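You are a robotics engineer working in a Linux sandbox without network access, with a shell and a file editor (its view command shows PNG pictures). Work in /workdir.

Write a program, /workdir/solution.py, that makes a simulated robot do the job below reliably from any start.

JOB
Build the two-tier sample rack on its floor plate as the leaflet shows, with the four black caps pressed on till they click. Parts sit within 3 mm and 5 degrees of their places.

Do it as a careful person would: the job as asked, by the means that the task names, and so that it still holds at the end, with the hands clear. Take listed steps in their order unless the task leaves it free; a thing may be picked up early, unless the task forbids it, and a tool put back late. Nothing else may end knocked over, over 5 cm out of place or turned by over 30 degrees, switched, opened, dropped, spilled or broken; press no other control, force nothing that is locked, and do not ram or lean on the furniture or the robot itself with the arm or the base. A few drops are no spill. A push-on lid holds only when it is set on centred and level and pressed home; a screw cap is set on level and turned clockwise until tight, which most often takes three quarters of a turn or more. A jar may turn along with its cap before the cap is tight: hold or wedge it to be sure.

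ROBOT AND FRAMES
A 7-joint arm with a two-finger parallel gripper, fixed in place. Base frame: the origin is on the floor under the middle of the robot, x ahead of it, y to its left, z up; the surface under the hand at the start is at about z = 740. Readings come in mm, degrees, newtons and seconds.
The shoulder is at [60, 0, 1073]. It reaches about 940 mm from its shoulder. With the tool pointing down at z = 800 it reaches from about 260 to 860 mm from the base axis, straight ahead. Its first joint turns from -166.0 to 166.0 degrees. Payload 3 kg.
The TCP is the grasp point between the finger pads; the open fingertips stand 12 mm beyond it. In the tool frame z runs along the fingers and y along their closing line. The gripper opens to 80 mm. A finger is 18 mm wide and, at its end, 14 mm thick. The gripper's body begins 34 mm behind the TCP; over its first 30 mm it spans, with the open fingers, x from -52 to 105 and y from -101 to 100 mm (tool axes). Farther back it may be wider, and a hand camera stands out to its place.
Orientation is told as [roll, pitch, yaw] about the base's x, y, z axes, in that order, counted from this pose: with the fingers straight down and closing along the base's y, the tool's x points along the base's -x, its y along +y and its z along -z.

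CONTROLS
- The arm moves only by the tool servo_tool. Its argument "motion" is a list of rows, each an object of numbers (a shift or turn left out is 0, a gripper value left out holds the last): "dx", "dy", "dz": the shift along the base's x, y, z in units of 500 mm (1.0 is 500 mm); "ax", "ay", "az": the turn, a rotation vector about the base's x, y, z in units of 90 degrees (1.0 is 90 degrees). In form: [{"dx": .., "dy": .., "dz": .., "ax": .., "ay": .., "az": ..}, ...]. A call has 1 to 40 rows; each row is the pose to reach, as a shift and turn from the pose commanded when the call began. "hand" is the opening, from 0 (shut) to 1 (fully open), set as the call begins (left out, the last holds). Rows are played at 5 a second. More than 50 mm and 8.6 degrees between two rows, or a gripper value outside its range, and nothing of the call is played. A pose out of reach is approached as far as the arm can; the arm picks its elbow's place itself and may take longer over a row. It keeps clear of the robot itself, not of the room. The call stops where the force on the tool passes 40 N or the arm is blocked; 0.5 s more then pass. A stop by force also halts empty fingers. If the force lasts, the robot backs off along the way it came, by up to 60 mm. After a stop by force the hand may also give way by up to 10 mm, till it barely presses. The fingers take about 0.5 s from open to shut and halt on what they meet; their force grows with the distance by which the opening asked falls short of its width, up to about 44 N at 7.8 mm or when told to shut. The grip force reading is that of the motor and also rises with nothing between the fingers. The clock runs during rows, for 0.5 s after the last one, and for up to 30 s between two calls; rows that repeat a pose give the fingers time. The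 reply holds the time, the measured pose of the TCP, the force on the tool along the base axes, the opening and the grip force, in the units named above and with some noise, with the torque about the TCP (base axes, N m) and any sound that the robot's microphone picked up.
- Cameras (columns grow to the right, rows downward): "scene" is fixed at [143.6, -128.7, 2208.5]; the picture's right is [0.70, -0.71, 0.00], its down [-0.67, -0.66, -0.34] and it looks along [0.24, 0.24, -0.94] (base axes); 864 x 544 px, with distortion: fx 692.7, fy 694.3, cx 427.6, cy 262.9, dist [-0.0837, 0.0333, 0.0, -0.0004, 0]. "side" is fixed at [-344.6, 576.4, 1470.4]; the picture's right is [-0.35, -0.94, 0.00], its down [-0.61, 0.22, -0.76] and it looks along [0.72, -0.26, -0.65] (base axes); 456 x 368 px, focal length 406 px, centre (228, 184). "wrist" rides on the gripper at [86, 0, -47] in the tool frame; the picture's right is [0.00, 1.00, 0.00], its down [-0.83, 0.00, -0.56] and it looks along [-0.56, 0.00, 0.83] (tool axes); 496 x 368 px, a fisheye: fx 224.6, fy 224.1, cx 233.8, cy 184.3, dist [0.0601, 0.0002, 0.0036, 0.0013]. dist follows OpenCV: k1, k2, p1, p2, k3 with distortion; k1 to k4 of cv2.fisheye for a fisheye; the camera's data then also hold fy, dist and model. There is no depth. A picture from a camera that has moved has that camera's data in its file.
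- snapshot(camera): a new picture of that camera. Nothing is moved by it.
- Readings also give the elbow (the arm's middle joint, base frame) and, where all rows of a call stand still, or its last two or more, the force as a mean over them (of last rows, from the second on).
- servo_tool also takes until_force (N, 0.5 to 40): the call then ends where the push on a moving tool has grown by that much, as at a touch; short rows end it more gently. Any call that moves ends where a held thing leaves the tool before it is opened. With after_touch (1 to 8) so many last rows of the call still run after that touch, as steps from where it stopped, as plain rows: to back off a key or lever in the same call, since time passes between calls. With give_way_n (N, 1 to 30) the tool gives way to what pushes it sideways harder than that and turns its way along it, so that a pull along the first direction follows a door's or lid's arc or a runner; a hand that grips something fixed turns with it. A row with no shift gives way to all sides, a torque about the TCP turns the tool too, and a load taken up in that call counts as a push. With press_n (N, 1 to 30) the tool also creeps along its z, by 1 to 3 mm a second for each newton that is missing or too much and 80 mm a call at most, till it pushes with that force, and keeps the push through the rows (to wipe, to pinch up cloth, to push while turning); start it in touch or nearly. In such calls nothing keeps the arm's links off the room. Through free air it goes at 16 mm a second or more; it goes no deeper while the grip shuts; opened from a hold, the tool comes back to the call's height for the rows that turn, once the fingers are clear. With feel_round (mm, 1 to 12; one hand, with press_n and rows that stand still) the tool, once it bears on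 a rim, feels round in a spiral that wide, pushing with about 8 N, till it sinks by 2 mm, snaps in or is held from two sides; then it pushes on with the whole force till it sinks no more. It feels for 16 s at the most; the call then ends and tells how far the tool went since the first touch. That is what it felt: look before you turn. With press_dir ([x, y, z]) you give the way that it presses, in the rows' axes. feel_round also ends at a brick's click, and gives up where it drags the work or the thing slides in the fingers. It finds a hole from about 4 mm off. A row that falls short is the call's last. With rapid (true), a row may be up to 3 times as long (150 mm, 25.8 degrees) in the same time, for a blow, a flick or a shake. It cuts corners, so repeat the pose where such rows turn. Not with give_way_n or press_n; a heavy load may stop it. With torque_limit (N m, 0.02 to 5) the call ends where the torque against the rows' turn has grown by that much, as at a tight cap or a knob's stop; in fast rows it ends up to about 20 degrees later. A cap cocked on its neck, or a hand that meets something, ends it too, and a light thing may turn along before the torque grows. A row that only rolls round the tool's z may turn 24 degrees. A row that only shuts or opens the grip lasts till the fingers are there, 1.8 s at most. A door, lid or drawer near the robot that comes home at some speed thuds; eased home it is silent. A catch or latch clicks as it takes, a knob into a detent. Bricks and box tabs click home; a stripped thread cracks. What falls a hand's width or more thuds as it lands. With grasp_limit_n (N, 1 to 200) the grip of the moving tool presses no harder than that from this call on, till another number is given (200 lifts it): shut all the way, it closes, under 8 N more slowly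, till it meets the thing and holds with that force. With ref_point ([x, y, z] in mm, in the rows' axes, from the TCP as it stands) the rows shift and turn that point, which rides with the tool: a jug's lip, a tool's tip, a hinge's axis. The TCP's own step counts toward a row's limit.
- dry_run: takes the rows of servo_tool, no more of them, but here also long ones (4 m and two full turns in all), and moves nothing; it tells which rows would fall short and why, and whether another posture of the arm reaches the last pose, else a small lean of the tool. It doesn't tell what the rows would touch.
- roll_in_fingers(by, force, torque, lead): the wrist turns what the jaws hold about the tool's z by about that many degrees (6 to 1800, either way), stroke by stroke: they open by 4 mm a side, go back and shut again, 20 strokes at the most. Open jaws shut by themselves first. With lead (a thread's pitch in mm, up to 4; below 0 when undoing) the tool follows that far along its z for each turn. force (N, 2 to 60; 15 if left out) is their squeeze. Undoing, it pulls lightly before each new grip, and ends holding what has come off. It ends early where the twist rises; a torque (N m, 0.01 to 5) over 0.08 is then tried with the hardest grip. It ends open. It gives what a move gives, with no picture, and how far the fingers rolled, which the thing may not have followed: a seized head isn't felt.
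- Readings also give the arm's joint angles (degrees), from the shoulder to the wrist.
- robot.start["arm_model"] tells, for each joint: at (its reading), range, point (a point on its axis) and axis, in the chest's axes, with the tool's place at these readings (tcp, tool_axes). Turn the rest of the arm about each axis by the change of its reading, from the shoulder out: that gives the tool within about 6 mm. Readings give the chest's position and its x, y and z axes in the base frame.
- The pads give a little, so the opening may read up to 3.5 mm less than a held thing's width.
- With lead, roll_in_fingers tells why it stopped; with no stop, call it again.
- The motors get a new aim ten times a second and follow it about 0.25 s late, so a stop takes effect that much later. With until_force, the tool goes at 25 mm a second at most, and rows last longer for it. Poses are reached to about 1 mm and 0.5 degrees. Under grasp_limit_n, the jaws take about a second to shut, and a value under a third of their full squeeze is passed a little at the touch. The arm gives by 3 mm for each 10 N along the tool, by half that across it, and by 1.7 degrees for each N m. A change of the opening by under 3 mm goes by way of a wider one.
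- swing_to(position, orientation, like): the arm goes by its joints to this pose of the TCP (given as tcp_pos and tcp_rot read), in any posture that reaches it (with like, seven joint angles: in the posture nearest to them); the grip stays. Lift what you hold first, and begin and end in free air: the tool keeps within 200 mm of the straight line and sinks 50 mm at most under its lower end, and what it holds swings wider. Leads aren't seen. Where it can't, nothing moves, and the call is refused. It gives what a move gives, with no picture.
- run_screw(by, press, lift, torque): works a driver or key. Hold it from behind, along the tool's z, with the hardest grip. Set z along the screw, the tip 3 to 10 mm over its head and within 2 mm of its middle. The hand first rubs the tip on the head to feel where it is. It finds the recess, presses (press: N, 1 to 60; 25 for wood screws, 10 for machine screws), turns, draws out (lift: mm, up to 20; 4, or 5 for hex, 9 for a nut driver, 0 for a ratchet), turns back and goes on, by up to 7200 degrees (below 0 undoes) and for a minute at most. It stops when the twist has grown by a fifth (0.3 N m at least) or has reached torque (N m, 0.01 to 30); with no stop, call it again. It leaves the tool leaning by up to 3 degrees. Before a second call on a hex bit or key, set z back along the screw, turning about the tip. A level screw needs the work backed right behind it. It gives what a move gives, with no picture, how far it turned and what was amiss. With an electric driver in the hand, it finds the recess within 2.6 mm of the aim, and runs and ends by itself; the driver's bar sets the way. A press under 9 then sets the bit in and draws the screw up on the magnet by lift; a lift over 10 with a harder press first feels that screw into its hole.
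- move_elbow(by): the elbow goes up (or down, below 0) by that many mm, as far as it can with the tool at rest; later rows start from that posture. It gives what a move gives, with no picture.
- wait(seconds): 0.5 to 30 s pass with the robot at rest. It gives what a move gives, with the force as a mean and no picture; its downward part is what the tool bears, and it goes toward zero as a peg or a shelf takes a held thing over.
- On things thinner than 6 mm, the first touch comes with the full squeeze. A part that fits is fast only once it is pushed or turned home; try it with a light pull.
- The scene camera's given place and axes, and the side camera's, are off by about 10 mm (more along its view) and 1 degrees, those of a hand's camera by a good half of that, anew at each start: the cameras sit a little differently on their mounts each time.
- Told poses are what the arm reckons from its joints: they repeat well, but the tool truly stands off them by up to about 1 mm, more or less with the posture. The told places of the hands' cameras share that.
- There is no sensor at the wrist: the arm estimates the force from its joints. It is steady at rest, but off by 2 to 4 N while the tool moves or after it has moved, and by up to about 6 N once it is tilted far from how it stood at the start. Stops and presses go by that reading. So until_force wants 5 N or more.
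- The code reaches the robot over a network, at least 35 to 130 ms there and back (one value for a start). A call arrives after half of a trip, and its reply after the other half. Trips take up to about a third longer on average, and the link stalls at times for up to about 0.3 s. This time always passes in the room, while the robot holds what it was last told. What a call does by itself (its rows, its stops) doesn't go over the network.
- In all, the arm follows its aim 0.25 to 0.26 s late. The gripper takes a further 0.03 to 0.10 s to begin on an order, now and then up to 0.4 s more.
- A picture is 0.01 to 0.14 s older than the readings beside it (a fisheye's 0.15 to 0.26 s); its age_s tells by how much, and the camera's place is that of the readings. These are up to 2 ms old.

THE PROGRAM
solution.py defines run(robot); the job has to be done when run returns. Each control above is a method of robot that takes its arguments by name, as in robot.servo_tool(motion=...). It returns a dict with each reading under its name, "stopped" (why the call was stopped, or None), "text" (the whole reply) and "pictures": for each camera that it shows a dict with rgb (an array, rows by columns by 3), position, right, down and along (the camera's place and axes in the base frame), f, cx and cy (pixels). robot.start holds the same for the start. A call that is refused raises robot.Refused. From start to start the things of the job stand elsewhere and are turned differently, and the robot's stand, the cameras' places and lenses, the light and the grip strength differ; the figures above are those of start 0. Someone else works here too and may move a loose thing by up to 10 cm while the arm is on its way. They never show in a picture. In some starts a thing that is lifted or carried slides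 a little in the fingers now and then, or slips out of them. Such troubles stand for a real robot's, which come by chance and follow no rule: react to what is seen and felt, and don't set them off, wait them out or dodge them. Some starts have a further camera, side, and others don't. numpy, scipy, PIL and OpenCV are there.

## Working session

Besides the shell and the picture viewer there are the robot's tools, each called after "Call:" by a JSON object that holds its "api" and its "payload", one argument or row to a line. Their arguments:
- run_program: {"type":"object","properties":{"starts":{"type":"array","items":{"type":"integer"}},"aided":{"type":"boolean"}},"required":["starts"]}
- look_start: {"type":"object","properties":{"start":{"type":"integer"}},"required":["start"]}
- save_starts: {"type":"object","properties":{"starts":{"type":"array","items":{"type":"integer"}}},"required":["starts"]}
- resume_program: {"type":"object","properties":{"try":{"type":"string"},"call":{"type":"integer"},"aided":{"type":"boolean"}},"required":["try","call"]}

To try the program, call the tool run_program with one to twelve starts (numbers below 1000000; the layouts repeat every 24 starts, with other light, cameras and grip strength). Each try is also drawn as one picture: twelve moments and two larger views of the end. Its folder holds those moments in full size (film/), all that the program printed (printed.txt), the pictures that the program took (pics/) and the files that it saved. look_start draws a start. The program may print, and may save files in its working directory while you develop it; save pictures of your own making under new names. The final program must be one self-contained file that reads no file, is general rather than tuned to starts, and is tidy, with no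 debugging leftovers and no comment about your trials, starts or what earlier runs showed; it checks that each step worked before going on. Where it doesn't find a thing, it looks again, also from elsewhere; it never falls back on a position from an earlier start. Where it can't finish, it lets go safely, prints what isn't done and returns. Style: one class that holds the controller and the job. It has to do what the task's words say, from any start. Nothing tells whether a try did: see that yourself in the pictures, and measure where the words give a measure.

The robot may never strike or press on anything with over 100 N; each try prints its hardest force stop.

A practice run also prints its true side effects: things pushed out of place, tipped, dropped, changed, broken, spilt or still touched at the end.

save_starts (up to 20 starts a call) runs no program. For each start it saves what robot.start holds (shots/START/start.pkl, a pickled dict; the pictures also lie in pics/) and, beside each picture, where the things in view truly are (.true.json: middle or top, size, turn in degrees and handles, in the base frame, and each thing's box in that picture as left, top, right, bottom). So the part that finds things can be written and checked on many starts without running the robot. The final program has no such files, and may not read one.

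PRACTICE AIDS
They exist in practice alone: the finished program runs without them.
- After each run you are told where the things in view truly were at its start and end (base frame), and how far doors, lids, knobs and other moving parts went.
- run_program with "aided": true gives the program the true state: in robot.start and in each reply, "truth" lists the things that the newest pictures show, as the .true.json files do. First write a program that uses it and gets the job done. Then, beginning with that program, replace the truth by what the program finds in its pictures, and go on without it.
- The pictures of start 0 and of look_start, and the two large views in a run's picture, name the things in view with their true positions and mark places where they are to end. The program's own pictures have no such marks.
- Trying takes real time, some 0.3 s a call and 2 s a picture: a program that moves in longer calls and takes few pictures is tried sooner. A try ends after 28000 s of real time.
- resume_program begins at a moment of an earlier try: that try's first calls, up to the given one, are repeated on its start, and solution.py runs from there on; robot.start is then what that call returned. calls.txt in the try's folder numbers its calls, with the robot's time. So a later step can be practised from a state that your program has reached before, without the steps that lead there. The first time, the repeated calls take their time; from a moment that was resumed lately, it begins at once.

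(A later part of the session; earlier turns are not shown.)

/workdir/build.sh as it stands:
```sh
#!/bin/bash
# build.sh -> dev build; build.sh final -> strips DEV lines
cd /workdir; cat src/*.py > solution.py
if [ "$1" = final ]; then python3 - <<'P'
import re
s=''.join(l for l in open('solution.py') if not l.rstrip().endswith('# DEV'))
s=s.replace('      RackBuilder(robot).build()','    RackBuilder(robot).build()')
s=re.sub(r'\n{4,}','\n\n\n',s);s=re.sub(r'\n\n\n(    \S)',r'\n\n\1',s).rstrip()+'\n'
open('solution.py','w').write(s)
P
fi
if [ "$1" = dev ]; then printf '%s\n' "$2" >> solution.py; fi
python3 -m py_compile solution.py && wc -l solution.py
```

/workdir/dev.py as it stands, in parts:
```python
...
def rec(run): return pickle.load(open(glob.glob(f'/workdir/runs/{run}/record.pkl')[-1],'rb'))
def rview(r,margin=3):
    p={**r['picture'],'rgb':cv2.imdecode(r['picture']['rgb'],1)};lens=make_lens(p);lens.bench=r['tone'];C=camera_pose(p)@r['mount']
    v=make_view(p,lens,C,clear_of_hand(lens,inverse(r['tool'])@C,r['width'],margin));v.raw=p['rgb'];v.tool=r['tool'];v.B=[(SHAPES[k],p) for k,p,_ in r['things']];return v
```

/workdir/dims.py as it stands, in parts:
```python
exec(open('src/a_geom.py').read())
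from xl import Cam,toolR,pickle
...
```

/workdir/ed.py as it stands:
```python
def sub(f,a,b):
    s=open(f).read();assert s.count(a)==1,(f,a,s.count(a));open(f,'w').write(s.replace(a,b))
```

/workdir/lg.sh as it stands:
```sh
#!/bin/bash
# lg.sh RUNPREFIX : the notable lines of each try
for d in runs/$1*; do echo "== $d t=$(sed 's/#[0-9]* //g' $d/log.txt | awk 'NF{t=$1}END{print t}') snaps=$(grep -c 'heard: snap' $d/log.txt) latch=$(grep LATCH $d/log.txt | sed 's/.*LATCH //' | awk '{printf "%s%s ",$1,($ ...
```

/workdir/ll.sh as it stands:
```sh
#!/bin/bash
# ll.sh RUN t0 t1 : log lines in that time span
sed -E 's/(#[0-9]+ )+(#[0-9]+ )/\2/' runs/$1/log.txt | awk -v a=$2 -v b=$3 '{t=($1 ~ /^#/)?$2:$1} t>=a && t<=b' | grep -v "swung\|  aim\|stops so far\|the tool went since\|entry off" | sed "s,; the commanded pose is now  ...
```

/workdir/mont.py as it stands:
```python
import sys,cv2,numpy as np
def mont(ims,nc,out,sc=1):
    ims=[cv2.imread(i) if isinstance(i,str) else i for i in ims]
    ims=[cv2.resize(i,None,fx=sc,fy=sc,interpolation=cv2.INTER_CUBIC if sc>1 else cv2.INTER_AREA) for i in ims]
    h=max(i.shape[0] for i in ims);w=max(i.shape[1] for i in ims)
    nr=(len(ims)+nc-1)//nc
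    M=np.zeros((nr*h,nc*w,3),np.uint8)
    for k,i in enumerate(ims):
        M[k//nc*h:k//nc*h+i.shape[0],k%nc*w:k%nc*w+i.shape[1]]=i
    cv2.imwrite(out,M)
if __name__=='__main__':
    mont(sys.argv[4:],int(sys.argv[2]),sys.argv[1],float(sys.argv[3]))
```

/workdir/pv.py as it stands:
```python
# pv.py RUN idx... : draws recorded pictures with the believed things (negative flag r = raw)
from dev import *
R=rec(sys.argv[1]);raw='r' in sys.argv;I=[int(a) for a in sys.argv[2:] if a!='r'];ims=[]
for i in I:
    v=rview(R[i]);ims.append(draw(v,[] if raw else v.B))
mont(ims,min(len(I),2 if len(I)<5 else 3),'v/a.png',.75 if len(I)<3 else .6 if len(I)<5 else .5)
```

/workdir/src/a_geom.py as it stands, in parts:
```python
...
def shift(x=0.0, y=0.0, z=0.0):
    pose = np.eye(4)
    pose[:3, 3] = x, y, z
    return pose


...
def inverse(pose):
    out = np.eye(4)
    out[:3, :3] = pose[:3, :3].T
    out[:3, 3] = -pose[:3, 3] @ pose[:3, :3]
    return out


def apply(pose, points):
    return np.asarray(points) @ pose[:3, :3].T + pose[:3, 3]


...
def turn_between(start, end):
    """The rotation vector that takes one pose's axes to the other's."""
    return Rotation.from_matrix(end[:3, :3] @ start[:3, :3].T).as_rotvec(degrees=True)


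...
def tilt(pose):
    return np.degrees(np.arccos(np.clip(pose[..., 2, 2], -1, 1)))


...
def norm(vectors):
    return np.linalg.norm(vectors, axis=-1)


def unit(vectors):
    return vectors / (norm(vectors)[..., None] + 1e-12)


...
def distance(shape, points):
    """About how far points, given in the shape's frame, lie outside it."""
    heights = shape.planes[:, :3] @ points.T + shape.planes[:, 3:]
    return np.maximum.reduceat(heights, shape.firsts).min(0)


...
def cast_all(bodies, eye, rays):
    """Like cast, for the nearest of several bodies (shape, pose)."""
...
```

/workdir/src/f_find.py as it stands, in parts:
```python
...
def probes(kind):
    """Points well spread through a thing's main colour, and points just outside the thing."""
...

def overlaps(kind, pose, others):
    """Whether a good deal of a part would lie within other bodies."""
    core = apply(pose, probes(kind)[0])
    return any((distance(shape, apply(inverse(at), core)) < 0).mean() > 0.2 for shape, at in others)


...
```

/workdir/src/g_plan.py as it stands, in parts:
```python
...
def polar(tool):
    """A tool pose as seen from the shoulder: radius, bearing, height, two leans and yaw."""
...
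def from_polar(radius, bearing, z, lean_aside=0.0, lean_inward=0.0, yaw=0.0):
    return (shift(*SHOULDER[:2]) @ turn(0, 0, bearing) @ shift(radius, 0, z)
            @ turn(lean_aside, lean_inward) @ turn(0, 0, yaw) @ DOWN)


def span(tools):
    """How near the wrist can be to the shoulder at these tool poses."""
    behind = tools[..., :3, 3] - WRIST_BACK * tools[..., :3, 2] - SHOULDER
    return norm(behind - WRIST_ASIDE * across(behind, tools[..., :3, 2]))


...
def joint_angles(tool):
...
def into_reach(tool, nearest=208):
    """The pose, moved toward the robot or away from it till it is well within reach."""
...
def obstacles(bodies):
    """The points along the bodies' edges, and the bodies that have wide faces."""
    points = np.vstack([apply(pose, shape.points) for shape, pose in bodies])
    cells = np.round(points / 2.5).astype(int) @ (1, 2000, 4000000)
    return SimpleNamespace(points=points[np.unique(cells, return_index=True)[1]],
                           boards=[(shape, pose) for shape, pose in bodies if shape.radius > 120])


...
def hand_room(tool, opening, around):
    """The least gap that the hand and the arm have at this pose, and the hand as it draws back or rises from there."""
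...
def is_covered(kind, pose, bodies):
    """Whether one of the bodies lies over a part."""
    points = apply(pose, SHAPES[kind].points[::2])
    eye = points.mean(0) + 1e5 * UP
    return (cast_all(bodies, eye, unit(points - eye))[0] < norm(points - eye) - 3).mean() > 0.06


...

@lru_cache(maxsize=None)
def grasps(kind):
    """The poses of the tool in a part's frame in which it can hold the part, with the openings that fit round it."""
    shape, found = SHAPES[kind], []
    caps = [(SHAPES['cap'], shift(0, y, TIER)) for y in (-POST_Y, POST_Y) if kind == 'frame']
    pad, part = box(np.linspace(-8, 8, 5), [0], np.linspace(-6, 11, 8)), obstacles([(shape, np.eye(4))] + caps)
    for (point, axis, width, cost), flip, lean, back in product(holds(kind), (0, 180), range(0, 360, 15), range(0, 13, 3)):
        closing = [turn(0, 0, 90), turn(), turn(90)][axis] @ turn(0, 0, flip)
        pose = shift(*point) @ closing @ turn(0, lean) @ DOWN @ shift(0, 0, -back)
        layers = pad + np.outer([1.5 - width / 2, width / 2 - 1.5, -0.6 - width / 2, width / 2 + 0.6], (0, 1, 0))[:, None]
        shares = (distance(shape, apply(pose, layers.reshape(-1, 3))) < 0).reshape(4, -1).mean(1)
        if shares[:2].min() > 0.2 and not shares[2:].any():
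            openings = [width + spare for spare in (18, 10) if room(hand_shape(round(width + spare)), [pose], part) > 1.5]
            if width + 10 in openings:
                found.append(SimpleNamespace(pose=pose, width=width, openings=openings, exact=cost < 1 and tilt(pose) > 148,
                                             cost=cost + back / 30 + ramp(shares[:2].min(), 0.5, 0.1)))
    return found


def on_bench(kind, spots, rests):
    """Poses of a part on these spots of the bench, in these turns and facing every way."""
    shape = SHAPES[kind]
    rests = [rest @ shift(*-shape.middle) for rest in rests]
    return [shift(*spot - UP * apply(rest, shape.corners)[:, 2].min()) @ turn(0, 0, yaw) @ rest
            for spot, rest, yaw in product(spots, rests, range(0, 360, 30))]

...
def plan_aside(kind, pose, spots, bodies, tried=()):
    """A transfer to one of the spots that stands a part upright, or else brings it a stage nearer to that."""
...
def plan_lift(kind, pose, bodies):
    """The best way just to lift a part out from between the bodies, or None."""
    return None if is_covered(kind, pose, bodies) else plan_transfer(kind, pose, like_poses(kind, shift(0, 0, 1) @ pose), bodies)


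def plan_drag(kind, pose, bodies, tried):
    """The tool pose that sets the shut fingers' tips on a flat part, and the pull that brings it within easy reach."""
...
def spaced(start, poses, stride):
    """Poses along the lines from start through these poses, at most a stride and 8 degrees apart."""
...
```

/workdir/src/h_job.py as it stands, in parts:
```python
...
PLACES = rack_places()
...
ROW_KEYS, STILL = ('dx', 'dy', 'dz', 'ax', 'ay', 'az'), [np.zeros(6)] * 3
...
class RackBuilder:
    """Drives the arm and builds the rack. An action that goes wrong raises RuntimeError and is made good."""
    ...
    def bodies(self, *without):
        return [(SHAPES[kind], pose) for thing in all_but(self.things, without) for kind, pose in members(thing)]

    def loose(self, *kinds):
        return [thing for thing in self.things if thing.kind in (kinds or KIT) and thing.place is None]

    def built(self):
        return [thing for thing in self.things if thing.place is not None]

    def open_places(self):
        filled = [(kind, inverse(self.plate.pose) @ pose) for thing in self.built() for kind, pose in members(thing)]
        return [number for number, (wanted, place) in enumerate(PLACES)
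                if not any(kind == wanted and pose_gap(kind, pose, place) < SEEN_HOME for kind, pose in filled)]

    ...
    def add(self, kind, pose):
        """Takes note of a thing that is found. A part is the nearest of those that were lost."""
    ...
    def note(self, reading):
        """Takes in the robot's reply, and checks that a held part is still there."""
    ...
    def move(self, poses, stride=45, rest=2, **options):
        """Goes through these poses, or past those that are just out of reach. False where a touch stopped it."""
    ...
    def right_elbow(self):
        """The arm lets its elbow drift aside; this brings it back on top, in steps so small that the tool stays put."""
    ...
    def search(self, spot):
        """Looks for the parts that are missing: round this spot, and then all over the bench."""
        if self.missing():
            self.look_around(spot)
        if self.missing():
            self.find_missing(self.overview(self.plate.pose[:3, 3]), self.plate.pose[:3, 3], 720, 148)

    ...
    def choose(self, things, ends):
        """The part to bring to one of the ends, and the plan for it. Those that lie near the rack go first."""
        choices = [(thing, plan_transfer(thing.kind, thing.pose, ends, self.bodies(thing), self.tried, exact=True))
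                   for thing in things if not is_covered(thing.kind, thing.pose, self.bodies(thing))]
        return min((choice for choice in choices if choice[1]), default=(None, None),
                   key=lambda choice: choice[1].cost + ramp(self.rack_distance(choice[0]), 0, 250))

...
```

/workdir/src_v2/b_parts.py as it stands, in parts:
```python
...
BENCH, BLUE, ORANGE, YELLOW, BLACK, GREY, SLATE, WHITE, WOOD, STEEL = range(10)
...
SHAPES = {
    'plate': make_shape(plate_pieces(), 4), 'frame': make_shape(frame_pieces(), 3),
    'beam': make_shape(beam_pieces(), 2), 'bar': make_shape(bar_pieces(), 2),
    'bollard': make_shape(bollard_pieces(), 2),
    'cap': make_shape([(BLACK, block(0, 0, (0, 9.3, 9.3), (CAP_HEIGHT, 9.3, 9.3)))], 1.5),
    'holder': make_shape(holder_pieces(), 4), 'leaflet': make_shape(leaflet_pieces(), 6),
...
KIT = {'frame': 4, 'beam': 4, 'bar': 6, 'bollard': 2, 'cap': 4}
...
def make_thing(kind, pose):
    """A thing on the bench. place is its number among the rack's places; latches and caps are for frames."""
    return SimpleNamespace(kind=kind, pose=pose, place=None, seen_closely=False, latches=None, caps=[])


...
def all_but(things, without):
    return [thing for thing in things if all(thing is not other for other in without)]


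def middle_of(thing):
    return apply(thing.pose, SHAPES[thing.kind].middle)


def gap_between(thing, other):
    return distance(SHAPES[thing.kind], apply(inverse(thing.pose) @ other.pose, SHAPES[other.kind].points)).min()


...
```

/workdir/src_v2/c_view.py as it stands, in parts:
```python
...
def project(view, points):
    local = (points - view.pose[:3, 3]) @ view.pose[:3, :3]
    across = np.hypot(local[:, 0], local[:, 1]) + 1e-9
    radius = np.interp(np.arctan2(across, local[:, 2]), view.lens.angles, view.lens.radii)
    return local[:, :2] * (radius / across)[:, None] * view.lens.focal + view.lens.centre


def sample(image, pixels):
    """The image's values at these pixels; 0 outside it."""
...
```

```bash
cd /workdir && ./ll.sh 024_start2 2060 2225; echo; ./ll.sh 024_start2 1197 1226
```

```text
#216 2064 rack by [-0.2,0.0,0.0] 0.22 q 0.53
2064 PLACED beam [-0.0,-0.0,0.0] [-0.0,0.0,-0.1] q 0.76
2064 PICK bar tilt 0.0 [644,-1.2,754,-0.0,-0.0,1.0] grasp [-0.0,-0.0,14] open 44 cost 0.17
#217 2071 refit bar None [704,-15,740] by 1.53 q 0.95
2077 width 25 off [0.2,0.3,0.0] [-2.1,-1.5,1.1]
#218 2082 in hand by [0.0,0.2,0.2] [-0.0,-0.0,0.0] q 0.46
2082 rack by [-0.1,-0.2,0.0] 0.08 q 0.64
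2090 seat [-0.0,-0.4,-0.3] [-2.2,-1.0,1.7]
#219 2094 rack by [0.2,-0.1,0.0] -0.05 q 0.64
2094 PLACED bar [-0.3,-0.7,-0.0] [0.0,-0.0,0.1] q 0.78
2094 PICK bar tilt 0.0 [605,9.3,754,-0.0,0.0,20] grasp [-0.0,-0.0,14] open 44 cost 0.24
#220 2099 refit bar None [658,98,740] by 0.35 q 0.98
2105 width 25 off [0.4,0.6,0.4] [-1.0,0.6,0.9]
2109   >> heard: thud [530,323,1000] 0.0
2109   >> stopped in row 11: the held thing left the tool [530,323,1000] 0.0
2109 TROUBLE a bar slipped out of the fingers 
#225 2128 rack by [-0.5,0.3,0.0] 0.29 q 0.68
2128 found bar [424,392,924] 0.65 rack 0.0
2128 missing {}
2128 aside bar None None None
2128 aside bar 13 None None
2128 PICK bar tilt 0.0 [533,1.9,754,-0.0,0.0,28] grasp [-0.0,-0.0,14] open 44 cost 0.24
#226 2141 refit bar None [593,17,740] by 0.26 q 0.98
2147 width 25 off [0.1,0.3,0.5] [-0.4,-1.1,0.0]
#227 2152 in hand by [0.0,0.4,2.8] [-0.0,-0.0,0.1] q 0.36
2152 rack by [0.9,-0.3,0.0] -0.21 q 0.62
#228 2154 in hand by [-0.0,0.0,0.1] [0.0,-0.0,-0.1] q 0.34
2154 rack by [-0.4,-0.1,0.0] -0.03 q 0.62
2162 seat [-0.3,0.1,0.4] [-2.0,-0.3,0.4]
#229 2167 rack by [0.2,0.0,0.0] -0.03 q 0.64
2167 PLACED bar [-0.2,-1.0,-0.0] [0.0,-0.0,0.5] q 0.83
2167 aside bar None None None
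2167 aside bar 14 [657,97,740] 0.0
2167 PICK bar tilt 0.03 [545,53,938,0.0,0.0,-12] grasp [-0.0,-0.0,14] open 36 cost 0.32
#230 2169 rack by [-0.4,-0.1,0.0] 0.06 q 0.65
2175 width 25 off [0.4,0.0,0.6] [-0.8,0.7,1.1]
#231 2181 in hand by [0.0,0.5,-0.4] [-0.0,-0.0,-0.2] q 0.83
2187 set down at 0.7 [-1.0,1.7,1.0] tilt 0.0 [604,9.3,754,-0.1,0.0,-9.9]
#232 2191 refit bar None [656,98,740] by 1.09 q 0.98
2191 aside bar None None None
2191 aside bar 13 None None
2191 PICK bar tilt 0.0 [604,9.4,754,-0.0,-0.0,-9.6] grasp [-0.0,-0.0,14] open 44 cost 0.2
#233 2193 refit bar None [656,98,740] by 0.49 q 0.98
2199 width 25 off [0.3,-0.4,-0.1] [-2.4,0.6,1.2]
#234 2204 in hand by [0.0,0.2,-0.1] [-0.0,-0.0,0.1] q 0.49
2204 rack by [0.5,0.1,0.0] -0.05 q 0.63
2212 seat [-0.5,0.6,-0.2] [-1.5,-1.0,2.2]
#235 2217 rack by [-0.4,-0.0,0.0] -0.01 q 0.63
2217 PLACED bar [-0.2,-0.3,-0.0] [0.0,-0.0,0.2] q 0.82
2217 aside bar None None None
2217 aside bar 14 [656,97,740] 0.0
2217 PICK bar tilt 0.03 [545,53,938,0.0,0.0,-12] grasp [0.0,0.0,14] open 36 cost 0.32
#236 2219 rack by [0.1,0.1,0.0] 0.04 q 0.65

#123 1197 refit bar None [32,626,740] by 1.01 q 0.95
1197 aside beam None None None
1197 aside beam 12 [689,257,740] 0.0
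1197 PICK beam tilt 0.02 [482,40,934,-0.0,0.0,89] grasp [60,-0.0,15] open 30 cost 0.72
#124 1202 rack by [-0.3,0.2,0.0] -0.04 q 0.64
1209 width 11 off [-0.4,0.2,0.1] [-1.7,-1.0,0.3]
1213   >> heard: pop,thud [690,197,836] 11
#125 1215 in hand by [0.0,0.5,-0.0] [0.0,-0.6,0.1] q 0.93
1221 set down at 0.73 [-0.7,0.1,1.7] tilt 0.0 [660,17,755,-0.2,0.2,72]
#126 1226 refit beam None [689,257,740] by 0.76 q 0.94
1226 aside beam None None None
1226 aside beam 11 [161,498,740] 0.0
1226 PICK beam tilt 0.02 [588,48,934,-0.0,0.0,81] grasp [-20,-0.0,15] open 30 cost 0.14
```

```bash
cd /workdir && ./ll.sh 024_start12 580 640; echo; ./ll.sh 024_start12 880 960; N=200 ./lg.sh 024_start12 | grep -v "aside bar 14" | sed -n 14,40p
```

```text
 581 seat [0.0,-0.5,-0.7] [-1.3,0.0,1.4]
#68  586 rack by [-0.2,-0.0,0.0] 0.08 q 0.67
 586 PLACED bar [0.0,-0.9,0.0] [0.0,-0.0,-0.5] q 0.84
 586 PICK bar tilt 0.0 [591,-54,754,-0.0,-0.0,48] grasp [-0.0,-0.0,14] open 44 cost 0.18
#69  590 refit bar None [404,-481,740] by 0.91 q 0.92
 596 width 25 off [-0.1,0.2,0.0] [-1.9,1.1,1.8]
 597 TROUBLE a bar slipped out of the fingers 
 598   >> stopped in row 3: the held thing left the tool [405,-481,787] 0.0
#74  619 found bar [401,-482,740] 0.0 rack 195
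 619 missing {}
 619 PICK bar tilt 0.0 [591,-54,754,0.0,-0.0,42] grasp [0.0,0.0,14] open 44 cost 0.17
#75  630 refit bar None [401,-482,740] by 0.94 q 0.97
 636 width 25 off [-0.1,0.0,0.0] [-1.6,0.6,0.4]
#76  640 in hand by [0.0,-0.2,-0.6] [0.0,0.0,-0.2] q 0.54
 640 rack by [-0.2,0.6,0.0] -0.08 q 0.66

#103  881 refit bar None [463,-755,740] by 1.34 q 0.98
 887 width 25 off [-0.6,0.5,0.1] [-0.5,0.1,1.6]
#104  892 in hand by [-0.0,-0.1,-1.0] [-0.0,-0.0,-0.0] q 0.61
 892 rack by [-0.4,-0.1,0.0] 0.06 q 0.65
 899 seat [-0.4,-0.0,1.0] [-2.5,-1.1,1.7]
#105  904 rack by [-0.0,0.2,0.0] -0.0 q 0.73
 904 PLACED bar [-0.8,0.1,0.0] [-0.0,0.0,0.2] q 0.64
 904 aside bar None None None
 904 aside bar 14 [443,-531,740] 0.0
 904 PICK bar tilt 0.01 [568,-28,938,-0.0,0.0,27] grasp [0.0,0.0,14] open 36 cost 0.28
#106  912 rack by [0.4,-0.1,0.0] -0.05 q 0.65
 918 width 25 off [-0.3,-0.0,-0.8] [0.1,-0.1,1.5]
#107  923 in hand by [-0.0,-0.1,-1.7] [-0.0,0.0,-0.1] q 0.86
 929 set down at 1.87 [-0.9,-0.7,0.9] tilt 0.0 [654,-54,755,0.1,-0.2,24]
#108  934 refit bar None [443,-531,740] by 0.75 q 0.89
 934 PICK bar tilt 0.0 [655,-54,754,-0.0,0.0,23] grasp [0.0,0.0,14] open 44 cost 0.16
#109  935 refit bar None [444,-531,740] by 0.37 q 0.97
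 941 width 25 off [0.4,0.0,0.1] [-1.7,-1.0,1.0]
#110  946 in hand by [0.0,-0.2,0.2] [0.0,-0.0,-0.1] q 0.45
 946 rack by [-0.1,0.1,0.0] -0.03 q 0.69
 953 seat [-0.7,-0.2,-0.4] [-1.3,-0.2,1.0]
#111  958 rack by [-0.1,0.1,0.0] 0.03 q 0.66
 958 PLACED bar [-1.0,0.3,0.0] [-0.0,-0.0,-0.2] q 0.81
 958 aside bar None None None
 958 aside bar 14 [443,-531,740] 0.0
 958 PICK bar tilt 0.01 [568,-28,938,-0.0,0.0,27] grasp [0.0,0.0,14] open 36 cost 0.28
 762 TROUBLE a pose was out of reach 
1138 TROUBLE a bar slipped out of the fingers 
#135 1158 found bar [443, -531, 740] 0.0 rack 221
2158 TROUBLE a bar slipped out of the fingers 
2177 found bar [641, -213, 737] 0.39 rack 30
2177 aside bar 13 [443, -531, 740] 0.0
2244 aside bar 13 [443, -531, 740] 0.0
2299 aside bar 13 [443, -531, 740] 0.0
2356 aside bar 13 [443, -531, 740] 0.0
2412 aside bar 13 [443, -531, 740] 0.0
2468 aside bar 13 [443, -531, 740] 0.0
2521 aside bar 13 [443, -531, 740] 0.0
2575 aside bar 13 [443, -531, 740] 0.0
```

```bash
cd /workdir && for r in 10 12 23; do echo == $r; grep -B4 -A0 "robot's body" runs/024_start$r/log.txt | grep -v "^--\|refit\|PLACED\|rack by" | sed -E 's/out of reach.*degrees\)//; s/(#[0-9]+ )+//' | awk '{k=$2; if(k!=">>"||p!=">>")print; p=k}' | cut -c1-150; done; echo; grep -h "PICK" runs/0{16,24}*/log.txt | sed -E 's/.*PICK //' | awk '{r=$4; gsub(/[\[,]/,"",r); if (r+0<300) print}' | cut -c1-130
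```

```text
== 10
 404 PICK beam tilt 0.0 [271.3, -6.7, 755.0, -0.0, 0.0, 103.2] grasp [-20.0, -0.0, 15.0] open 30 cost 0.29
 418 swung 52.94 to -34.72 [14.1, -13.0, -26.5, 173.7, -17.9, 18.7, -91.5] in 1.2
 422   >>  [338.3, -32.5, 835.0] 29.8
 496 PICK beam tilt 0.0 [271.5, -6.7, 755.0, -0.0, 0.0, 103.1] grasp [-20.0, -0.0, 15.0] open 30 cost 0.3
 510 swung 38.95 to -33.63 [13.7, -12.9, -26.1, 173.8, -17.9, 18.5, -91.0] in 2.5
 513   >>  [337.9, -33.0, 835.1] 29.8
 764 PICK beam tilt 0.0 [222.1, 10.8, 757.8, -14.4, 4.3, 73.5] grasp [-21.6, 0.0, 17.8] open 30 cost 1.6
 781   >>  [299.9, 63.0, 817.0] 30.4
 786 TROUBLE a pose was out of reach 
 787   >>  [300.0, 63.1, 817.1] 30.4
 818 missing {}
 818 PICK beam tilt 0.0 [222.1, 10.8, 757.8, -14.4, 4.3, 73.4] grasp [-21.6, 0.0, 17.8] open 30 cost 2.3
 833 swung 30.93 to 2.65 [12.7, -9.4, 5.0, 172.9, -30.7, 25.6, -38.2] in 1.5
 836   >>  [300.7, 63.8, 818.1] 29.5
 841 TROUBLE a pose was out of reach 
 842   >>  [300.9, 64.4, 820.2] 29.5
== 12
 750 PICK beam tilt 0.0 [279.5, -8.7, 755.0, -0.0, 0.0, -68.4] grasp [20.0, 0.0, 15.0] open 30 cost 0.29
 757   >>  [342.1, -43.8, 811.3] 30.0
== 23
 394 PICK beam tilt 0.0 [245.5, -12.4, 755.0, 0.0, 0.0, 97.3] grasp [-20.0, -0.0, 15.0] open 30 cost 0.43
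 401 swung 42.82 to -33.12 [7.4, -13.0, -25.5, 173.9, -17.6, 18.7, -85.9] in 2.4
 404   >>  [332.4, -60.0, 836.1] 29.8

beam tilt 0.0 [274.8, 8.9, 755.0, -0.0, 0.0, 74.6] grasp [-20.0, -0.0, 15.0] open 22 cost 0.43
beam tilt 0.0 [281.3, 12.8, 755.0, -0.0, 0.0, 70.7] grasp [-40.0, -0.0, 15.0] open 30 cost 0.66
beam tilt 0.0 [231.7, -26.8, 757.8, 14.2, 4.9, 109.2] grasp [-61.6, 0.0, 17.8] open 30 cost 2.11
beam tilt 0.0 [271.3, -6.7, 755.0, -0.0, 0.0, 103.2] grasp [-20.0, -0.0, 15.0] open 30 cost 0.29
beam tilt 0.0 [271.5, -6.7, 755.0, -0.0, 0.0, 103.1] grasp [-20.0, -0.0, 15.0] open 30 cost 0.3
beam tilt 0.0 [271.4, -6.7, 761.0, -0.0, 0.0, -76.9] grasp [-20.0, 0.0, 21.0] open 30 cost 0.6
beam tilt 0.0 [222.1, 10.8, 757.8, -14.4, 4.3, 73.5] grasp [-21.6, 0.0, 17.8] open 30 cost 1.6
beam tilt 0.0 [222.1, 10.8, 757.8, -14.4, 4.3, 73.4] grasp [-21.6, 0.0, 17.8] open 30 cost 2.3
beam tilt 0.0 [214.3, 1.0, 757.2, -29.8, 3.5, 83.3] grasp [17.0, 0.0, 17.2] open 30 cost 3.11
beam tilt 0.0 [279.5, -8.7, 755.0, -0.0, 0.0, -68.4] grasp [20.0, 0.0, 15.0] open 30 cost 0.29
beam tilt 0.0 [267.9, -0.7, 755.0, -0.0, 0.0, 103.5] grasp [-20.0, -0.0, 15.0] open 30 cost 0.32
beam tilt 0.0 [245.5, -12.4, 755.0, 0.0, 0.0, 97.3] grasp [-20.0, -0.0, 15.0] open 30 cost 0.43
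beam tilt 0.0 [245.4, -12.4, 755.0, -0.0, 0.0, 97.2] grasp [-20.0, -0.0, 15.0] open 30 cost 0.42
beam tilt 0.0 [196.3, -13.0, 757.2, 29.5, 5.5, -79.3] grasp [23.0, 0.0, 17.2] open 30 cost 4.47
```

```bash
cd /workdir && cat > x14.py <<'E'
def build(self):
    def dry(poses):
        start = self.tool; poses = spaced(start, poses, 6)[:40]
        rows = [dict(zip(ROW_KEYS, map(float, np.r_[p[:3, 3] - start[:3, 3], turn_between(start, p)] / (500, 500, 500, 90, 90, 90)))) for p in poses]
        t = self.robot.dry_run(motion=rows)['text']; m = re.search(r'row (\d+): (.*?);', t)
        return 'ok' if not m else '%s@%d,%d,s%d' % (m[2][-4:], *polar(poses[int(m[1]) - 1])[[0, 2]], span(poses[int(m[1]) - 1]))
    for yaw in (90, -80, 0):
        self.move([from_polar(345, -25, 900, 0, 0, yaw)]); r0 = self.reading
        for q3 in (0, 35, -35):
            like = joint_angles(self.tool) + (-q3, 0, q3, 0, 0, 0, 0)
            self.note(self.robot.swing_to(position=r0['tcp_pos'], orientation=r0['tcp_rot'], like=like.tolist()))
            print(yaw, q3, np.round(self.reading['joint angles']).tolist(), end=' ')
            for r in (280, 260, 245, 230):
                goal = from_polar(r, -25, 755, 0, 0, yaw)
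                print('| r%d s%d' % (r, span(goal)), *[dry([into_reach(shift(0, 0, 80) @ goal, n), shift(0, 0, h) @ goal, goal]) for n, h in ((190, 45), (215, 25))], end=' ')
            print()
        self.right_elbow()
RackBuilder.build = build
E
./build.sh dev "$(cat x14.py)"
```

```text
1930 solution.py
```

Call:
{"api": "run_program", "payload": {
  "starts": [23],
  "aided": true
}}

```text
start 23: the program ran to its end; ended at 38 s after 88 calls; force stops 0; side effects: none; picture: runs/025_start23/film.png
truly, at the start (base frame, mm): rack floor plate middle [490.0, -100.0, 756.0], turned -90.0 degrees; end frame middle [503.0, 99.0, 808.0], turned 56.0 degrees; end frame middle [521.0, 179.0, 815.0], turned -91.0 degrees; rack beam middle [298.0, -73.0, 751.0], turned -95.0 degrees; rack beam middle [386.0, -209.0, 751.0], turned 90.0 degrees; deck bar middle [540.0, -293.0, 748.0], turned -99.0 degrees; deck bar middle [649.0, -267.0, 748.0], turned -179.0 degrees; deck bar middle [622.0, -397.0, 748.0], turned 11.0 degrees; end frame middle [491.0, 383.0, 800.0], turned -78.0 degrees; end frame middle [523.0, 303.0, 815.0], turned -91.0 degrees; rack beam middle [253.0, -21.0, 751.0], turned -92.0 degrees; rack beam middle [318.0, -304.0, 751.0], turned 100.0 degrees; deck bar middle [468.0, -529.0, 748.0], turned -10.0 degrees; deck bar middle [393.0, -420.0, 748.0], turned -6.0 degrees; deck bar middle [359.0, -546.0, 748.0], turned 65.0 degrees; guard bollard middle [373.0, 444.0, 763.0], turned 102.0 degrees
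truly, at the end (base frame, mm): rack floor plate middle [490.0, -100.0, 756.0], turned -90.0 degrees; end frame middle [503.0, 99.0, 808.0], turned 56.0 degrees; end frame middle [521.0, 179.0, 815.0], turned -91.0 degrees; rack beam middle [298.0, -73.0, 751.0], turned -95.0 degrees; rack beam middle [386.0, -209.0, 751.0], turned 90.0 degrees; deck bar middle [540.0, -293.0, 748.0], turned -99.0 degrees; deck bar middle [649.0, -267.0, 748.0], turned -179.0 degrees; deck bar middle [622.0, -397.0, 748.0], turned 11.0 degrees; end frame middle [491.0, 383.0, 800.0], turned -78.0 degrees; end frame middle [523.0, 303.0, 815.0], turned -91.0 degrees; rack beam middle [253.0, -21.0, 751.0], turned -92.0 degrees; rack beam middle [318.0, -304.0, 751.0], turned 100.0 degrees; deck bar middle [468.0, -529.0, 748.0], turned -10.0 degrees; deck bar middle [393.0, -420.0, 748.0], turned -6.0 degrees; deck bar middle [359.0, -546.0, 748.0], turned 65.0 degrees; guard bollard middle [373.0, 444.0, 763.0], turned 102.0 degrees
90 0 [-24.0, -16.0, -2.0, 166.0, -1.0, 29.0, -89.0] | r280 s220 ok ok | r260 s203 ok ok | r245 s190 ok ok | r230 s178 der)@241,808,s163 ok 
90 35 [-46.0, -17.0, 25.0, 166.0, 14.0, 30.0, -100.0] | r280 s220 ok ok | r260 s203 ok ok | r245 s190 ok ok | r230 s178 der)@237,805,s159 ok 
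90 -35 [-3.0, -17.0, -26.0, 166.0, -14.0, 30.0, -80.0] | r280 s220 ok ok | r260 s203 ok ok | r245 s190 ok ok | r230 s178 der)@237,805,s159 ok 
-80 0 [-25.0, -16.0, 0.0, 166.0, 0.0, 30.0, 80.0] | r280 s220 ok ok | r260 s203 ok ok | r245 s190 ok ok | r230 s178 der)@240,807,s162 ok 
-80 35 [-47.0, -17.0, 25.0, 166.0, 14.0, 30.0, 70.0] | r280 s220 ok ok | r260 s203 ok ok | r245 s190 ok ok | r230 s178 der)@240,807,s162 ok 
-80 -35 [-3.0, -17.0, -26.0, 166.0, -14.0, 30.0, 90.0] | r280 s220 ok ok | r260 s203 ok ok | r245 s190 ok ok | r230 s178 der)@236,804,s159 ok 
0 0 [-23.0, -16.0, -2.0, 166.0, -1.0, 30.0, 1.0] | r280 s220 ok ok | r260 s203 ok ok | r245 s190 ok ok | r230 s178 der)@242,808,s163 ok 
0 35 [-47.0, -17.0, 26.0, 165.0, 15.0, 31.0, -10.0] | r280 s220 ok ok | r260 s203 ok ok | r245 s190 ok ok | r230 s178 der)@242,808,s163 ok 
0 -35 [-3.0, -17.0, -25.0, 166.0, -14.0, 30.0, 10.0] | r280 s220 ok ok | r260 s203 ok ok | r245 s190 ok ok | r230 s178 der)@237,805,s159 ok
```

```bash
cd /workdir && awk '$2>393 && $2<405' runs/024_start23/calls.txt; cat > x14.py <<'E'
def build(self):
    def dry(poses, stride):
        start = self.tool; poses = spaced(start, poses, stride)[:40]
        rows = [dict(zip(ROW_KEYS, map(float, np.r_[p[:3, 3] - start[:3, 3], turn_between(start, p)] / (500, 500, 500, 90, 90, 90)))) for p in poses]
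        t = self.robot.dry_run(motion=rows)['text']; m = re.search(r'row (\d+): (.*?);', t)
        return 'ok' if not m else '%s@%d,%d,s%d' % (m[2][-4:], *polar(poses[int(m[1]) - 1])[[0, 2]], span(poses[int(m[1]) - 1]))
    goal = from_polar(245.5, -12.4, 755, 0, 0, 97.3); here = self.tool; way = [shift(0, 0, 45) @ goal, goal]
    def rep(tag): print(tag, polar(self.tool).round(), round(span(self.tool)), np.round(self.reading['joint angles']).tolist(), *[dry(way, s) for s in (5, 10, 20, 45)], dry([goal], 5))
    rep('here')
    print(*[dry([shift(*d) @ here], 5) for d in ((10, 0, 0), (-10, 0, 0), (0, 10, 0), (0, -10, 0), (0, 0, 10), (0, 0, -10), (0, 0, -40))])
    r0 = self.reading
    for q3 in (-60, -45, -25, 0, 25, 45, 60):
        like = joint_angles(self.tool) + (-q3, 0, q3, 0, 0, 0, 0)
        self.note(self.robot.swing_to(position=r0['tcp_pos'], orientation=r0['tcp_rot'], like=like.tolist())); rep(q3)
RackBuilder.build = build
def init(self, robot):
    self.robot, self.reading, self.held, self.clicked = robot, robot.wait(seconds=0.5), None, False
RackBuilder.__init__ = init
E
./build.sh dev "$(cat x14.py)"
```

```text
205 393.8 s servo_tool
206 393.9 s snapshot
207 398.3 s servo_tool
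208 400.7 s swing_to
209 402.9 s servo_tool
210 402.9 s snapshot
211 403.8 s servo_tool
212 404.6 s servo_tool
1930 solution.py
```

Call:
{"api": "resume_program", "payload": {
  "try": "024_start23",
  "call": 209
}}

```text
start 23: the program crashed; ended at 405 s after 14 calls; force stops 0; side effects: none; picture: runs/026_start23/film.png
truly, at the start (base frame, mm): rack floor plate middle [490.0, -100.0, 756.0], turned -90.0 degrees; end frame middle [503.0, 99.0, 808.0], turned 56.0 degrees; end frame middle [521.0, 179.0, 815.0], turned -91.0 degrees; rack beam middle [298.0, -73.0, 751.0], turned -95.0 degrees; rack beam middle [386.0, -209.0, 751.0], turned 90.0 degrees; deck bar middle [540.0, -293.0, 748.0], turned -99.0 degrees; deck bar middle [649.0, -267.0, 748.0], turned -179.0 degrees; deck bar middle [622.0, -397.0, 748.0], turned 11.0 degrees; end frame middle [491.0, 383.0, 800.0], turned -78.0 degrees; end frame middle [523.0, 303.0, 815.0], turned -91.0 degrees; rack beam middle [253.0, -21.0, 751.0], turned -92.0 degrees; rack beam middle [318.0, -304.0, 751.0], turned 100.0 degrees; deck bar middle [468.0, -529.0, 748.0], turned -10.0 degrees; deck bar middle [393.0, -420.0, 748.0], turned -6.0 degrees; deck bar middle [359.0, -546.0, 748.0], turned 65.0 degrees; guard bollard middle [373.0, 444.0, 763.0], turned 102.0 degrees
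truly, at the end (base frame, mm): rack floor plate middle [490.0, -100.0, 756.0], turned -90.0 degrees; end frame middle [500.0, -203.0, 811.0], turned 90.0 degrees; end frame middle [500.0, 3.0, 811.0], turned -90.0 degrees; rack beam middle [298.0, -73.0, 751.0], turned -95.0 degrees; rack beam middle [386.0, -209.0, 751.0], turned 90.0 degrees; deck bar middle [378.0, 203.0, 748.0], turned -90.0 degrees; deck bar middle [649.0, -267.0, 748.0], turned -179.0 degrees; deck bar middle [622.0, -397.0, 748.0], turned 11.0 degrees; end frame middle [491.0, 383.0, 800.0], turned -78.0 degrees; end frame middle [523.0, 303.0, 815.0], turned -91.0 degrees; rack beam middle [253.0, -21.0, 751.0], turned -92.0 degrees; rack beam middle [550.0, -101.0, 830.0], turned 90.0 degrees; deck bar middle [468.0, -529.0, 748.0], turned -10.0 degrees; deck bar middle [393.0, -420.0, 748.0], turned -6.0 degrees; deck bar middle [359.0, -546.0, 748.0], turned 65.0 degrees; guard bollard middle [421.0, -210.0, 774.0], turned 10.0 degrees
here [279. -12. 836.   0.   0.  97.] 193 [38.0, -17.0, -67.0, 174.0, -51.0, 21.0, -64.0] body@275,832,s190 body@272,828,s187 body@266,822,s182 body@257,812,s176 body@277,831,s191
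ok body@274,835,s188 body@277,835,s191 ok ok body@278,830,s193 body@278,830,s193
Traceback (most recent call last):
  File "solution.py", line 1885, in run
    RackBuilder(robot).build()
    ~~~~~~~~~~~~~~~~~~~~~~~~^^
  File "solution.py", line 1926, in build
    self.note(self.robot.swing_to(position=r0['tcp_pos'], orientation=r0['tcp_rot'], like=like.tolist())); rep(q3)
              ~~~~~~~~~~~~~~~~~~~^^^^^^^^^^^^^^^^^^^^^^^^^^^^^^^^^^^^^^^^^^^^^^^^^^^^^^^^^^^^^^^^^^^^^^^
Refused: it found no way there; nothing moved
```

```bash
cd /workdir
cat >> dev.py <<'E'

def state(run,i):
    r=rec(run)[i];b=RackBuilder.__new__(RackBuilder);b.things=[];b.lost=[make_thing(k,np.eye(4)) for k in Counter(KIT).elements()];b.tried=[];b.held=None;b.rounds=0;b.reading={'time':r['time']}
    b.bench,b.clutter,b.mount=r['bench'],r['clutter'],r['mount']
    for n,(k,p,place) in enumerate(r['things']):
        t=b.add(k,p);t.place=place
        if r.get('more'): t.latches,t.caps=r['more'][n]
        for _ in t.caps: b.lost=all_but(b.lost,[l for l in b.lost if l.kind=='cap'][:1])
        if k in('plate','holder'): setattr(b,k,t)
    return b
def nearest(b,x,y,kind=None): return min((t for t in b.things if kind in(None,t.kind)),key=lambda t:norm(middle_of(t)[:2]-(x,y)))
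E
cat > t18.py <<'E'
from dev import *
for run,xy,times in (('024_start10',(641,-264),(170,400,700,900,1100,1900)),('024_start11',(699,408),(200,600,800,993)),('024_start12',(667,-599),(200,904))):
    R=rec(run)
    for tt in times:
        i=min(range(len(R)),key=lambda i:abs(R[i]['time']-tt));b=state(run,i);t=nearest(b,*xy,'bar')
        c=lambda p:p and (round(p.cost,2),round(180-tilt(p.tool)),round(hand_room(p.tool,p.opening,obstacles(b.bodies(t))),1))
        L=nearest(b,0,0,'leaflet')
        print(run,i,len(b.built()),'covered',is_covered('bar',t.pose,b.bodies(t)),'lift',c(plan_lift('bar',t.pose,b.bodies(*b.loose()))),'alone',c(plan_lift('bar',t.pose,b.bodies(*b.loose(),*b.built()))),'aside',c(b.plan_aside(t)),'drag',plan_drag('bar',t.pose,b.bodies(t),[])[0] is not None,'leaflet',apply(inverse(L.pose),t.pose[:3,3]).round(),round(gap_between(L,t)),'plate',apply(inverse(b.plate.pose),t.pose[:3,3]).round())
E
python3 t18.py
```

```text
024_start10 23 2 covered False lift None alone None aside None drag False leaflet [ 91. -48.  -0.] 23 plate [ 64. 150.   0.]
024_start10 41 3 covered False lift None alone None aside None drag False leaflet [ 91. -48.  -0.] 23 plate [ 65. 150.   0.]
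024_start10 70 8 covered False lift None alone None aside None drag False leaflet [ 91. -48.  -0.] 23 plate [ 65. 150.   0.]
024_start10 90 11 covered False lift None alone None aside None drag False leaflet [ 91. -48.  -0.] 23 plate [ 65. 150.   0.]
024_start10 107 14 covered False lift None alone None aside None drag False leaflet [ 91. -48.  -0.] 23 plate [ 64. 149.   0.]
024_start10 176 15 covered True lift None alone (np.float64(0.02), 0, np.float64(-27.5)) aside None drag False leaflet [  78. -187.   84.] 162 plate [58. 10. 83.]
024_start11 28 0 covered False lift None alone None aside None drag False leaflet [170. -64.  -0.] 43 plate [-122. -182.    0.]
024_start11 70 4 covered False lift None alone None aside None drag False leaflet [170. -64.  -0.] 43 plate [-121. -181.    0.]
024_start11 91 8 covered False lift None alone None aside None drag False leaflet [170. -64.  -0.] 43 plate [-123. -183.   -0.]
024_start11 109 13 covered False lift None alone None aside None drag False leaflet [170. -64.  -0.] 43 plate [-122. -183.   -0.]
024_start12 27 1 covered False lift (np.float64(3.79), 30, np.float64(12.0)) alone (np.float64(3.79), 30, np.float64(12.0)) aside (np.float64(3.54), 30, np.float64(12.0)) drag True leaflet [446. -10.  -0.] 179 plate [-383. -102.    0.]
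024_start12 105 14 covered False lift None alone (np.float64(3.79), 30, np.float64(-41.0)) aside None drag False leaflet [446. -10.  -0.] 179 plate [-386. -100.   -0.]
```

```bash
cd /workdir && cat > /tmp/e2.py <<'E'
from ed import sub
g,h,f,a='src/g_plan.py','src/h_job.py','src/f_find.py','src/a_geom.py'
sub(f,'''def overlaps(kind, pose, others):
    """Whether a good deal of a part would lie within other bodies."""
    core = apply(pose, probes(kind)[0])
    return any((distance(shape, apply(inverse(at), core)) < 0).mean() > 0.2 for shape, at in others)
''','''@lru_cache(maxsize=None)
def bulk(kind):
    """Points all through a part."""
    shape = SHAPES[kind]
    points = np.random.default_rng(0).uniform(shape.corners.min(0), shape.corners.max(0), (4000, 3))
    return points[distance(shape, points) < -1.5][:200]


def overlaps(kind, pose, others):
    """Whether a good deal of a part would lie within other bodies."""
    points = apply(pose, bulk(kind))
    return any((distance(shape, apply(inverse(at), points)) < 0).mean() > 0.2 for shape, at in others)


def presence(views, kind, pose, others):
    """How much better the views' colours are explained with a part in this pose than without it, from -1 to 1."""
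    points, gains = apply(pose, bulk(kind)), []
    for view in views:
        eye, pixels = view.pose[:3, 3], project(view, points)
        (depth, own), (behind, other) = (cast_all(bodies, eye, unit(points - eye)) for bodies in ([(SHAPES[kind], pose)], others))
        match = [sample(image, pixels) for image in (*view.colours, view.colours[GREY])]
        gain = np.choose(own, match, mode='clip') - np.choose(other, match, mode='clip')
        gains += list(gain[(depth < behind) & (sample(view.valid, pixels) > 0.99)])
    return sum(gains) / (len(gains) + 20)
''')
E
PYTHONPATH=. python3 /tmp/e2.py; cat > t19.py <<'E'
from dev import *
def sets(R):
    out=[];i=16
    while i<len(R):
        j=i
        while j<len(R) and R[j]['width']>78 and (j==i or R[j]['time']-R[j-1]['time']<9): j+=1
        if j-i>=4: out.append(list(range(max(i,j-5),j)))
        i=max(j,i+1)
    return out
if __name__=='__main__':
  for run in sys.argv[1:]:
    R=rec(run);S=sets(R);res={}
    for I in S[:7]+S[7:][-1:]:
        V=[rview(R[i],5) for i in I];b=state(run,I[-1]);spot=np.mean([v.pose[:3,3]+270*v.pose[:3,2] for v in V],0)
        for t in b.loose()+b.built():
            if norm((middle_of(t)-spot)[:2])<200:
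                res.setdefault((t.kind,t.place is not None),[]).append(presence(V,t.kind,t.pose,b.bodies(t)))
        for n in b.open_places()[:3]:
            k,p=PLACES[n];res.setdefault((k,'absent'),[]).append(presence(V,k,b.plate.pose@p,b.bodies()))
    print(run,len(S),*['%s/%s %.2f..%.2f'%(k[0][:3],str(k[1])[0],min(v),max(v)) for k,v in sorted(res.items(),key=str)])
E
python3 t19.py 024_start{2,9,10,11,12,23} 016_start{4,5,7}
```

```text
024_start2 9 bar/a -0.59..0.00 bar/F 0.91..0.94 bar/T 0.63..0.89 bea/a -0.94..-0.04 bea/F -0.82..0.98 bea/T 0.72..0.93 bol/a -0.62..0.00 bol/F 0.57..0.70 bol/T 0.58..0.79 cap/F 0.82..0.92 fra/a -0.84..0.00 fra/F 0.78..0.91 fra/T 0.67..0.91
024_start9 2 bar/T 0.46..0.87 bea/T 0.73..0.91 bol/T 0.58..0.74 cap/a -0.18..-0.18 fra/T 0.63..0.90
024_start10 19 bar/a -0.91..0.49 bar/F 0.97..0.97 bar/T 0.65..0.92 bea/a -0.94..-0.39 bea/F 0.98..0.98 bea/T 0.72..0.96 bol/T 0.57..0.62 cap/a -0.30..0.42 cap/F 0.94..0.97 fra/T 0.82..0.94
024_start11 11 bar/a -0.85..0.00 bar/F 0.40..0.97 bar/T 0.63..0.85 bea/a -0.88..-0.84 bea/F 0.61..0.98 bea/T 0.71..0.89 bol/a -0.59..-0.20 bol/F 0.74..0.74 bol/T 0.36..0.72 cap/a 0.00..0.00 cap/F 0.74..0.74 fra/a -0.83..-0.52 fra/F -0.91..0.97 fra/T 0.66..0.87
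024_start12 6 bar/a -0.75..0.00 bar/F 0.96..0.98 bar/T 0.47..0.93 bea/a -0.87..-0.76 bea/F 0.98..0.98 bea/T 0.77..0.91 bol/a -0.61..-0.38 bol/F 0.69..0.73 bol/T 0.59..0.65 cap/a -0.15..-0.04 cap/F 0.88..0.88 fra/a -0.74..-0.37 fra/F 0.84..0.90 fra/T 0.76..0.95
024_start23 2 bar/a -0.87..-0.86 bar/T 0.62..0.90 bea/a -0.91..-0.91 bea/F 0.98..0.98 bea/T 0.72..0.95 bol/T 0.60..0.78 fra/T 0.72..0.91
016_start4 4 bar/a -0.30..0.00 bar/F 0.89..0.95 bar/T 0.62..0.78 bea/a -0.72..0.00 bea/F 0.98..0.98 bea/T 0.76..0.92 bol/T 0.64..0.78 cap/a 0.00..0.94 fra/a -0.76..-0.21 fra/F 0.87..0.87 fra/T 0.69..0.85
016_start5 7 bar/a 0.00..0.00 bar/F 0.85..0.98 bar/T 0.50..0.84 bea/a 0.00..0.00 bea/T 0.73..0.92 bol/a -0.62..-0.34 bol/F 0.68..0.74 bol/T 0.51..0.56 cap/a 0.00..0.89 fra/a -0.84..0.00 fra/T 0.68..0.86
016_start7 2 bar/a -0.82..-0.82 bar/T 0.47..0.81 bea/a -0.92..-0.86 bea/F 0.98..0.98 bea/T 0.72..0.91 bol/T 0.00..0.60 cap/a 0.72..0.86 fra/T 0.57..0.82
```

```bash
cd /workdir && ./ll.sh 024_start11 255 302; ./ll.sh 024_start11 385 420; echo; ./ll.sh 024_start2 1393 1526 | grep -v "None None\|in hand"
```

```text
#33  255 rack by [0.4,-0.2,-0.0] -0.06 q 0.84
 255 PLACED bollard [0.1,0.3,-0.0] [-0.0,-0.0,-0.0] q 0.61
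 255 aside frame None [636,187,740] 0.0
 255 PICK frame tilt 78 [649,14,762,13,-13,45] grasp [-2.6,50,53] open 27 cost 4.27
#34  258 refit frame None [670,234,749] by 0.85 q 0.87
 265 width 17 off [-1.1,-0.1,0.3] [-1.4,-0.3,-0.7]
#35  273 in hand by [0.0,-0.1,-3.1] [-0.0,-3.8,-0.1] q 0.21
 276 set down at 8.94 [-1.1,-2.5,1.2] tilt 0.0 [654,19,801,-58,-11,100]
#40  302 refit frame None [633,184,740] by 4.58 q 0.0
 302 refit beam None [459,223,740] by 0.72 q 0.55
 302 refit bar None [498,61,740] by 1.1 q 0.5
 302 found frame [539,104,774] 89 rack 138
 302 missing {'bar': 1}
 302 aside frame None [691,151,749] 79
 302 PICK frame tilt 89 [423,12,767,5.3,-6.6,-52] grasp [0.0,50,46] open 35 cost 5.89
#52  385 rack by [0.5,0.6,-0.0] 0.12 q 0.65
 385 missing {}
 385 aside frame None [640,175,740] 0.0
 385 PICK frame tilt 78 [643,20,767,-14,-11,-50] grasp [-5.2,-50,67] open 27 cost 4.56
#53  396 refit frame None [691,152,748] by 2.81 q 0.81
 402 width 18 off [-0.1,0.3,0.5] [-2.9,-0.5,1.9]
#54  409 in hand by [0.0,0.3,1.8] [-0.0,3.6,0.4] q 0.53
 414 set down at 1.61 [-1.1,-1.8,-1.7] tilt 0.0 [652,15,809,54,-14,-104]
#55  419 refit frame None [640,174,740] by 2.41 q 0.71
 419 PICK cap tilt 0.0 [610,99,761,0.0,-0.0,50] grasp [0.0,0.0,21] open 37 cost 0.28

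#144 1393 refit bar None [593,17,740] by 0.72 q 0.97
1393 aside beam 5 [753,257,740] 0.0
1393 PICK beam tilt 0.02 [488,50,834,0.0,0.0,80] grasp [-20,-0.0,15] open 30 cost 0.14
#145 1415 rack by [0.3,-0.6,0.0] -0.09 q 0.75
1422 width 11 off [0.3,-0.1,0.1] [1.3,0.2,1.5]
1435 set down at 0.26 [-0.1,-0.3,-0.6] tilt 0.0 [746,21,754,0.0,0.1,68]
#147 1440 refit beam None [752,257,740] by 0.52 q 0.88
1440 aside frame 3 [55,740,740] 0.0
1440 PICK frame tilt 0.02 [533,35,840,-0.0,0.0,4.9] grasp [0.0,0.0,89] open 30 cost 0.05
#148 1463 rack by [-0.9,-0.2,0.0] 0.19 q 0.81
1469 width 11 off [-0.2,-0.2,0.1] [1.2,1.1,1.2]
1475   >> heard: thud [54,741,888] 11
1482 set down at 1.03 [-1.5,1.1,-2.2] tilt 0.0 [740,90,829,1.1,-1.2,29]
#150 1487 refit frame None [54,740,740] by 0.5 q 0.88
1487 aside beam None [192,416,740] 0.0
1487 PICK beam tilt 1.23 [589,48,829,1.2,-0.2,82] grasp [20,0.0,15] open 30 cost 0.18
#151 1506 refit beam None [468,426,814] by 13 q 0.01
1506 TROUBLE a beam is not where it was 
#156 1526 rack by [0.1,0.0,0.0] 0.02 q 0.7
1526 refit beam None [465,424,814] by 1.21 q 0.02
1526 found beam [405,630,746] 90 rack 115
1526 missing {}
```

```bash
cd /workdir; python3 pv.py 024_start11 35 54; awk '$2>270 && $2<281' runs/024_start11/calls.txt
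```

```text
112 271.4 s swing_to
113 272.8 s swing_to
114 272.9 s snapshot
115 276.3 s servo_tool
116 277.7 s servo_tool
117 279.7 s servo_tool
```

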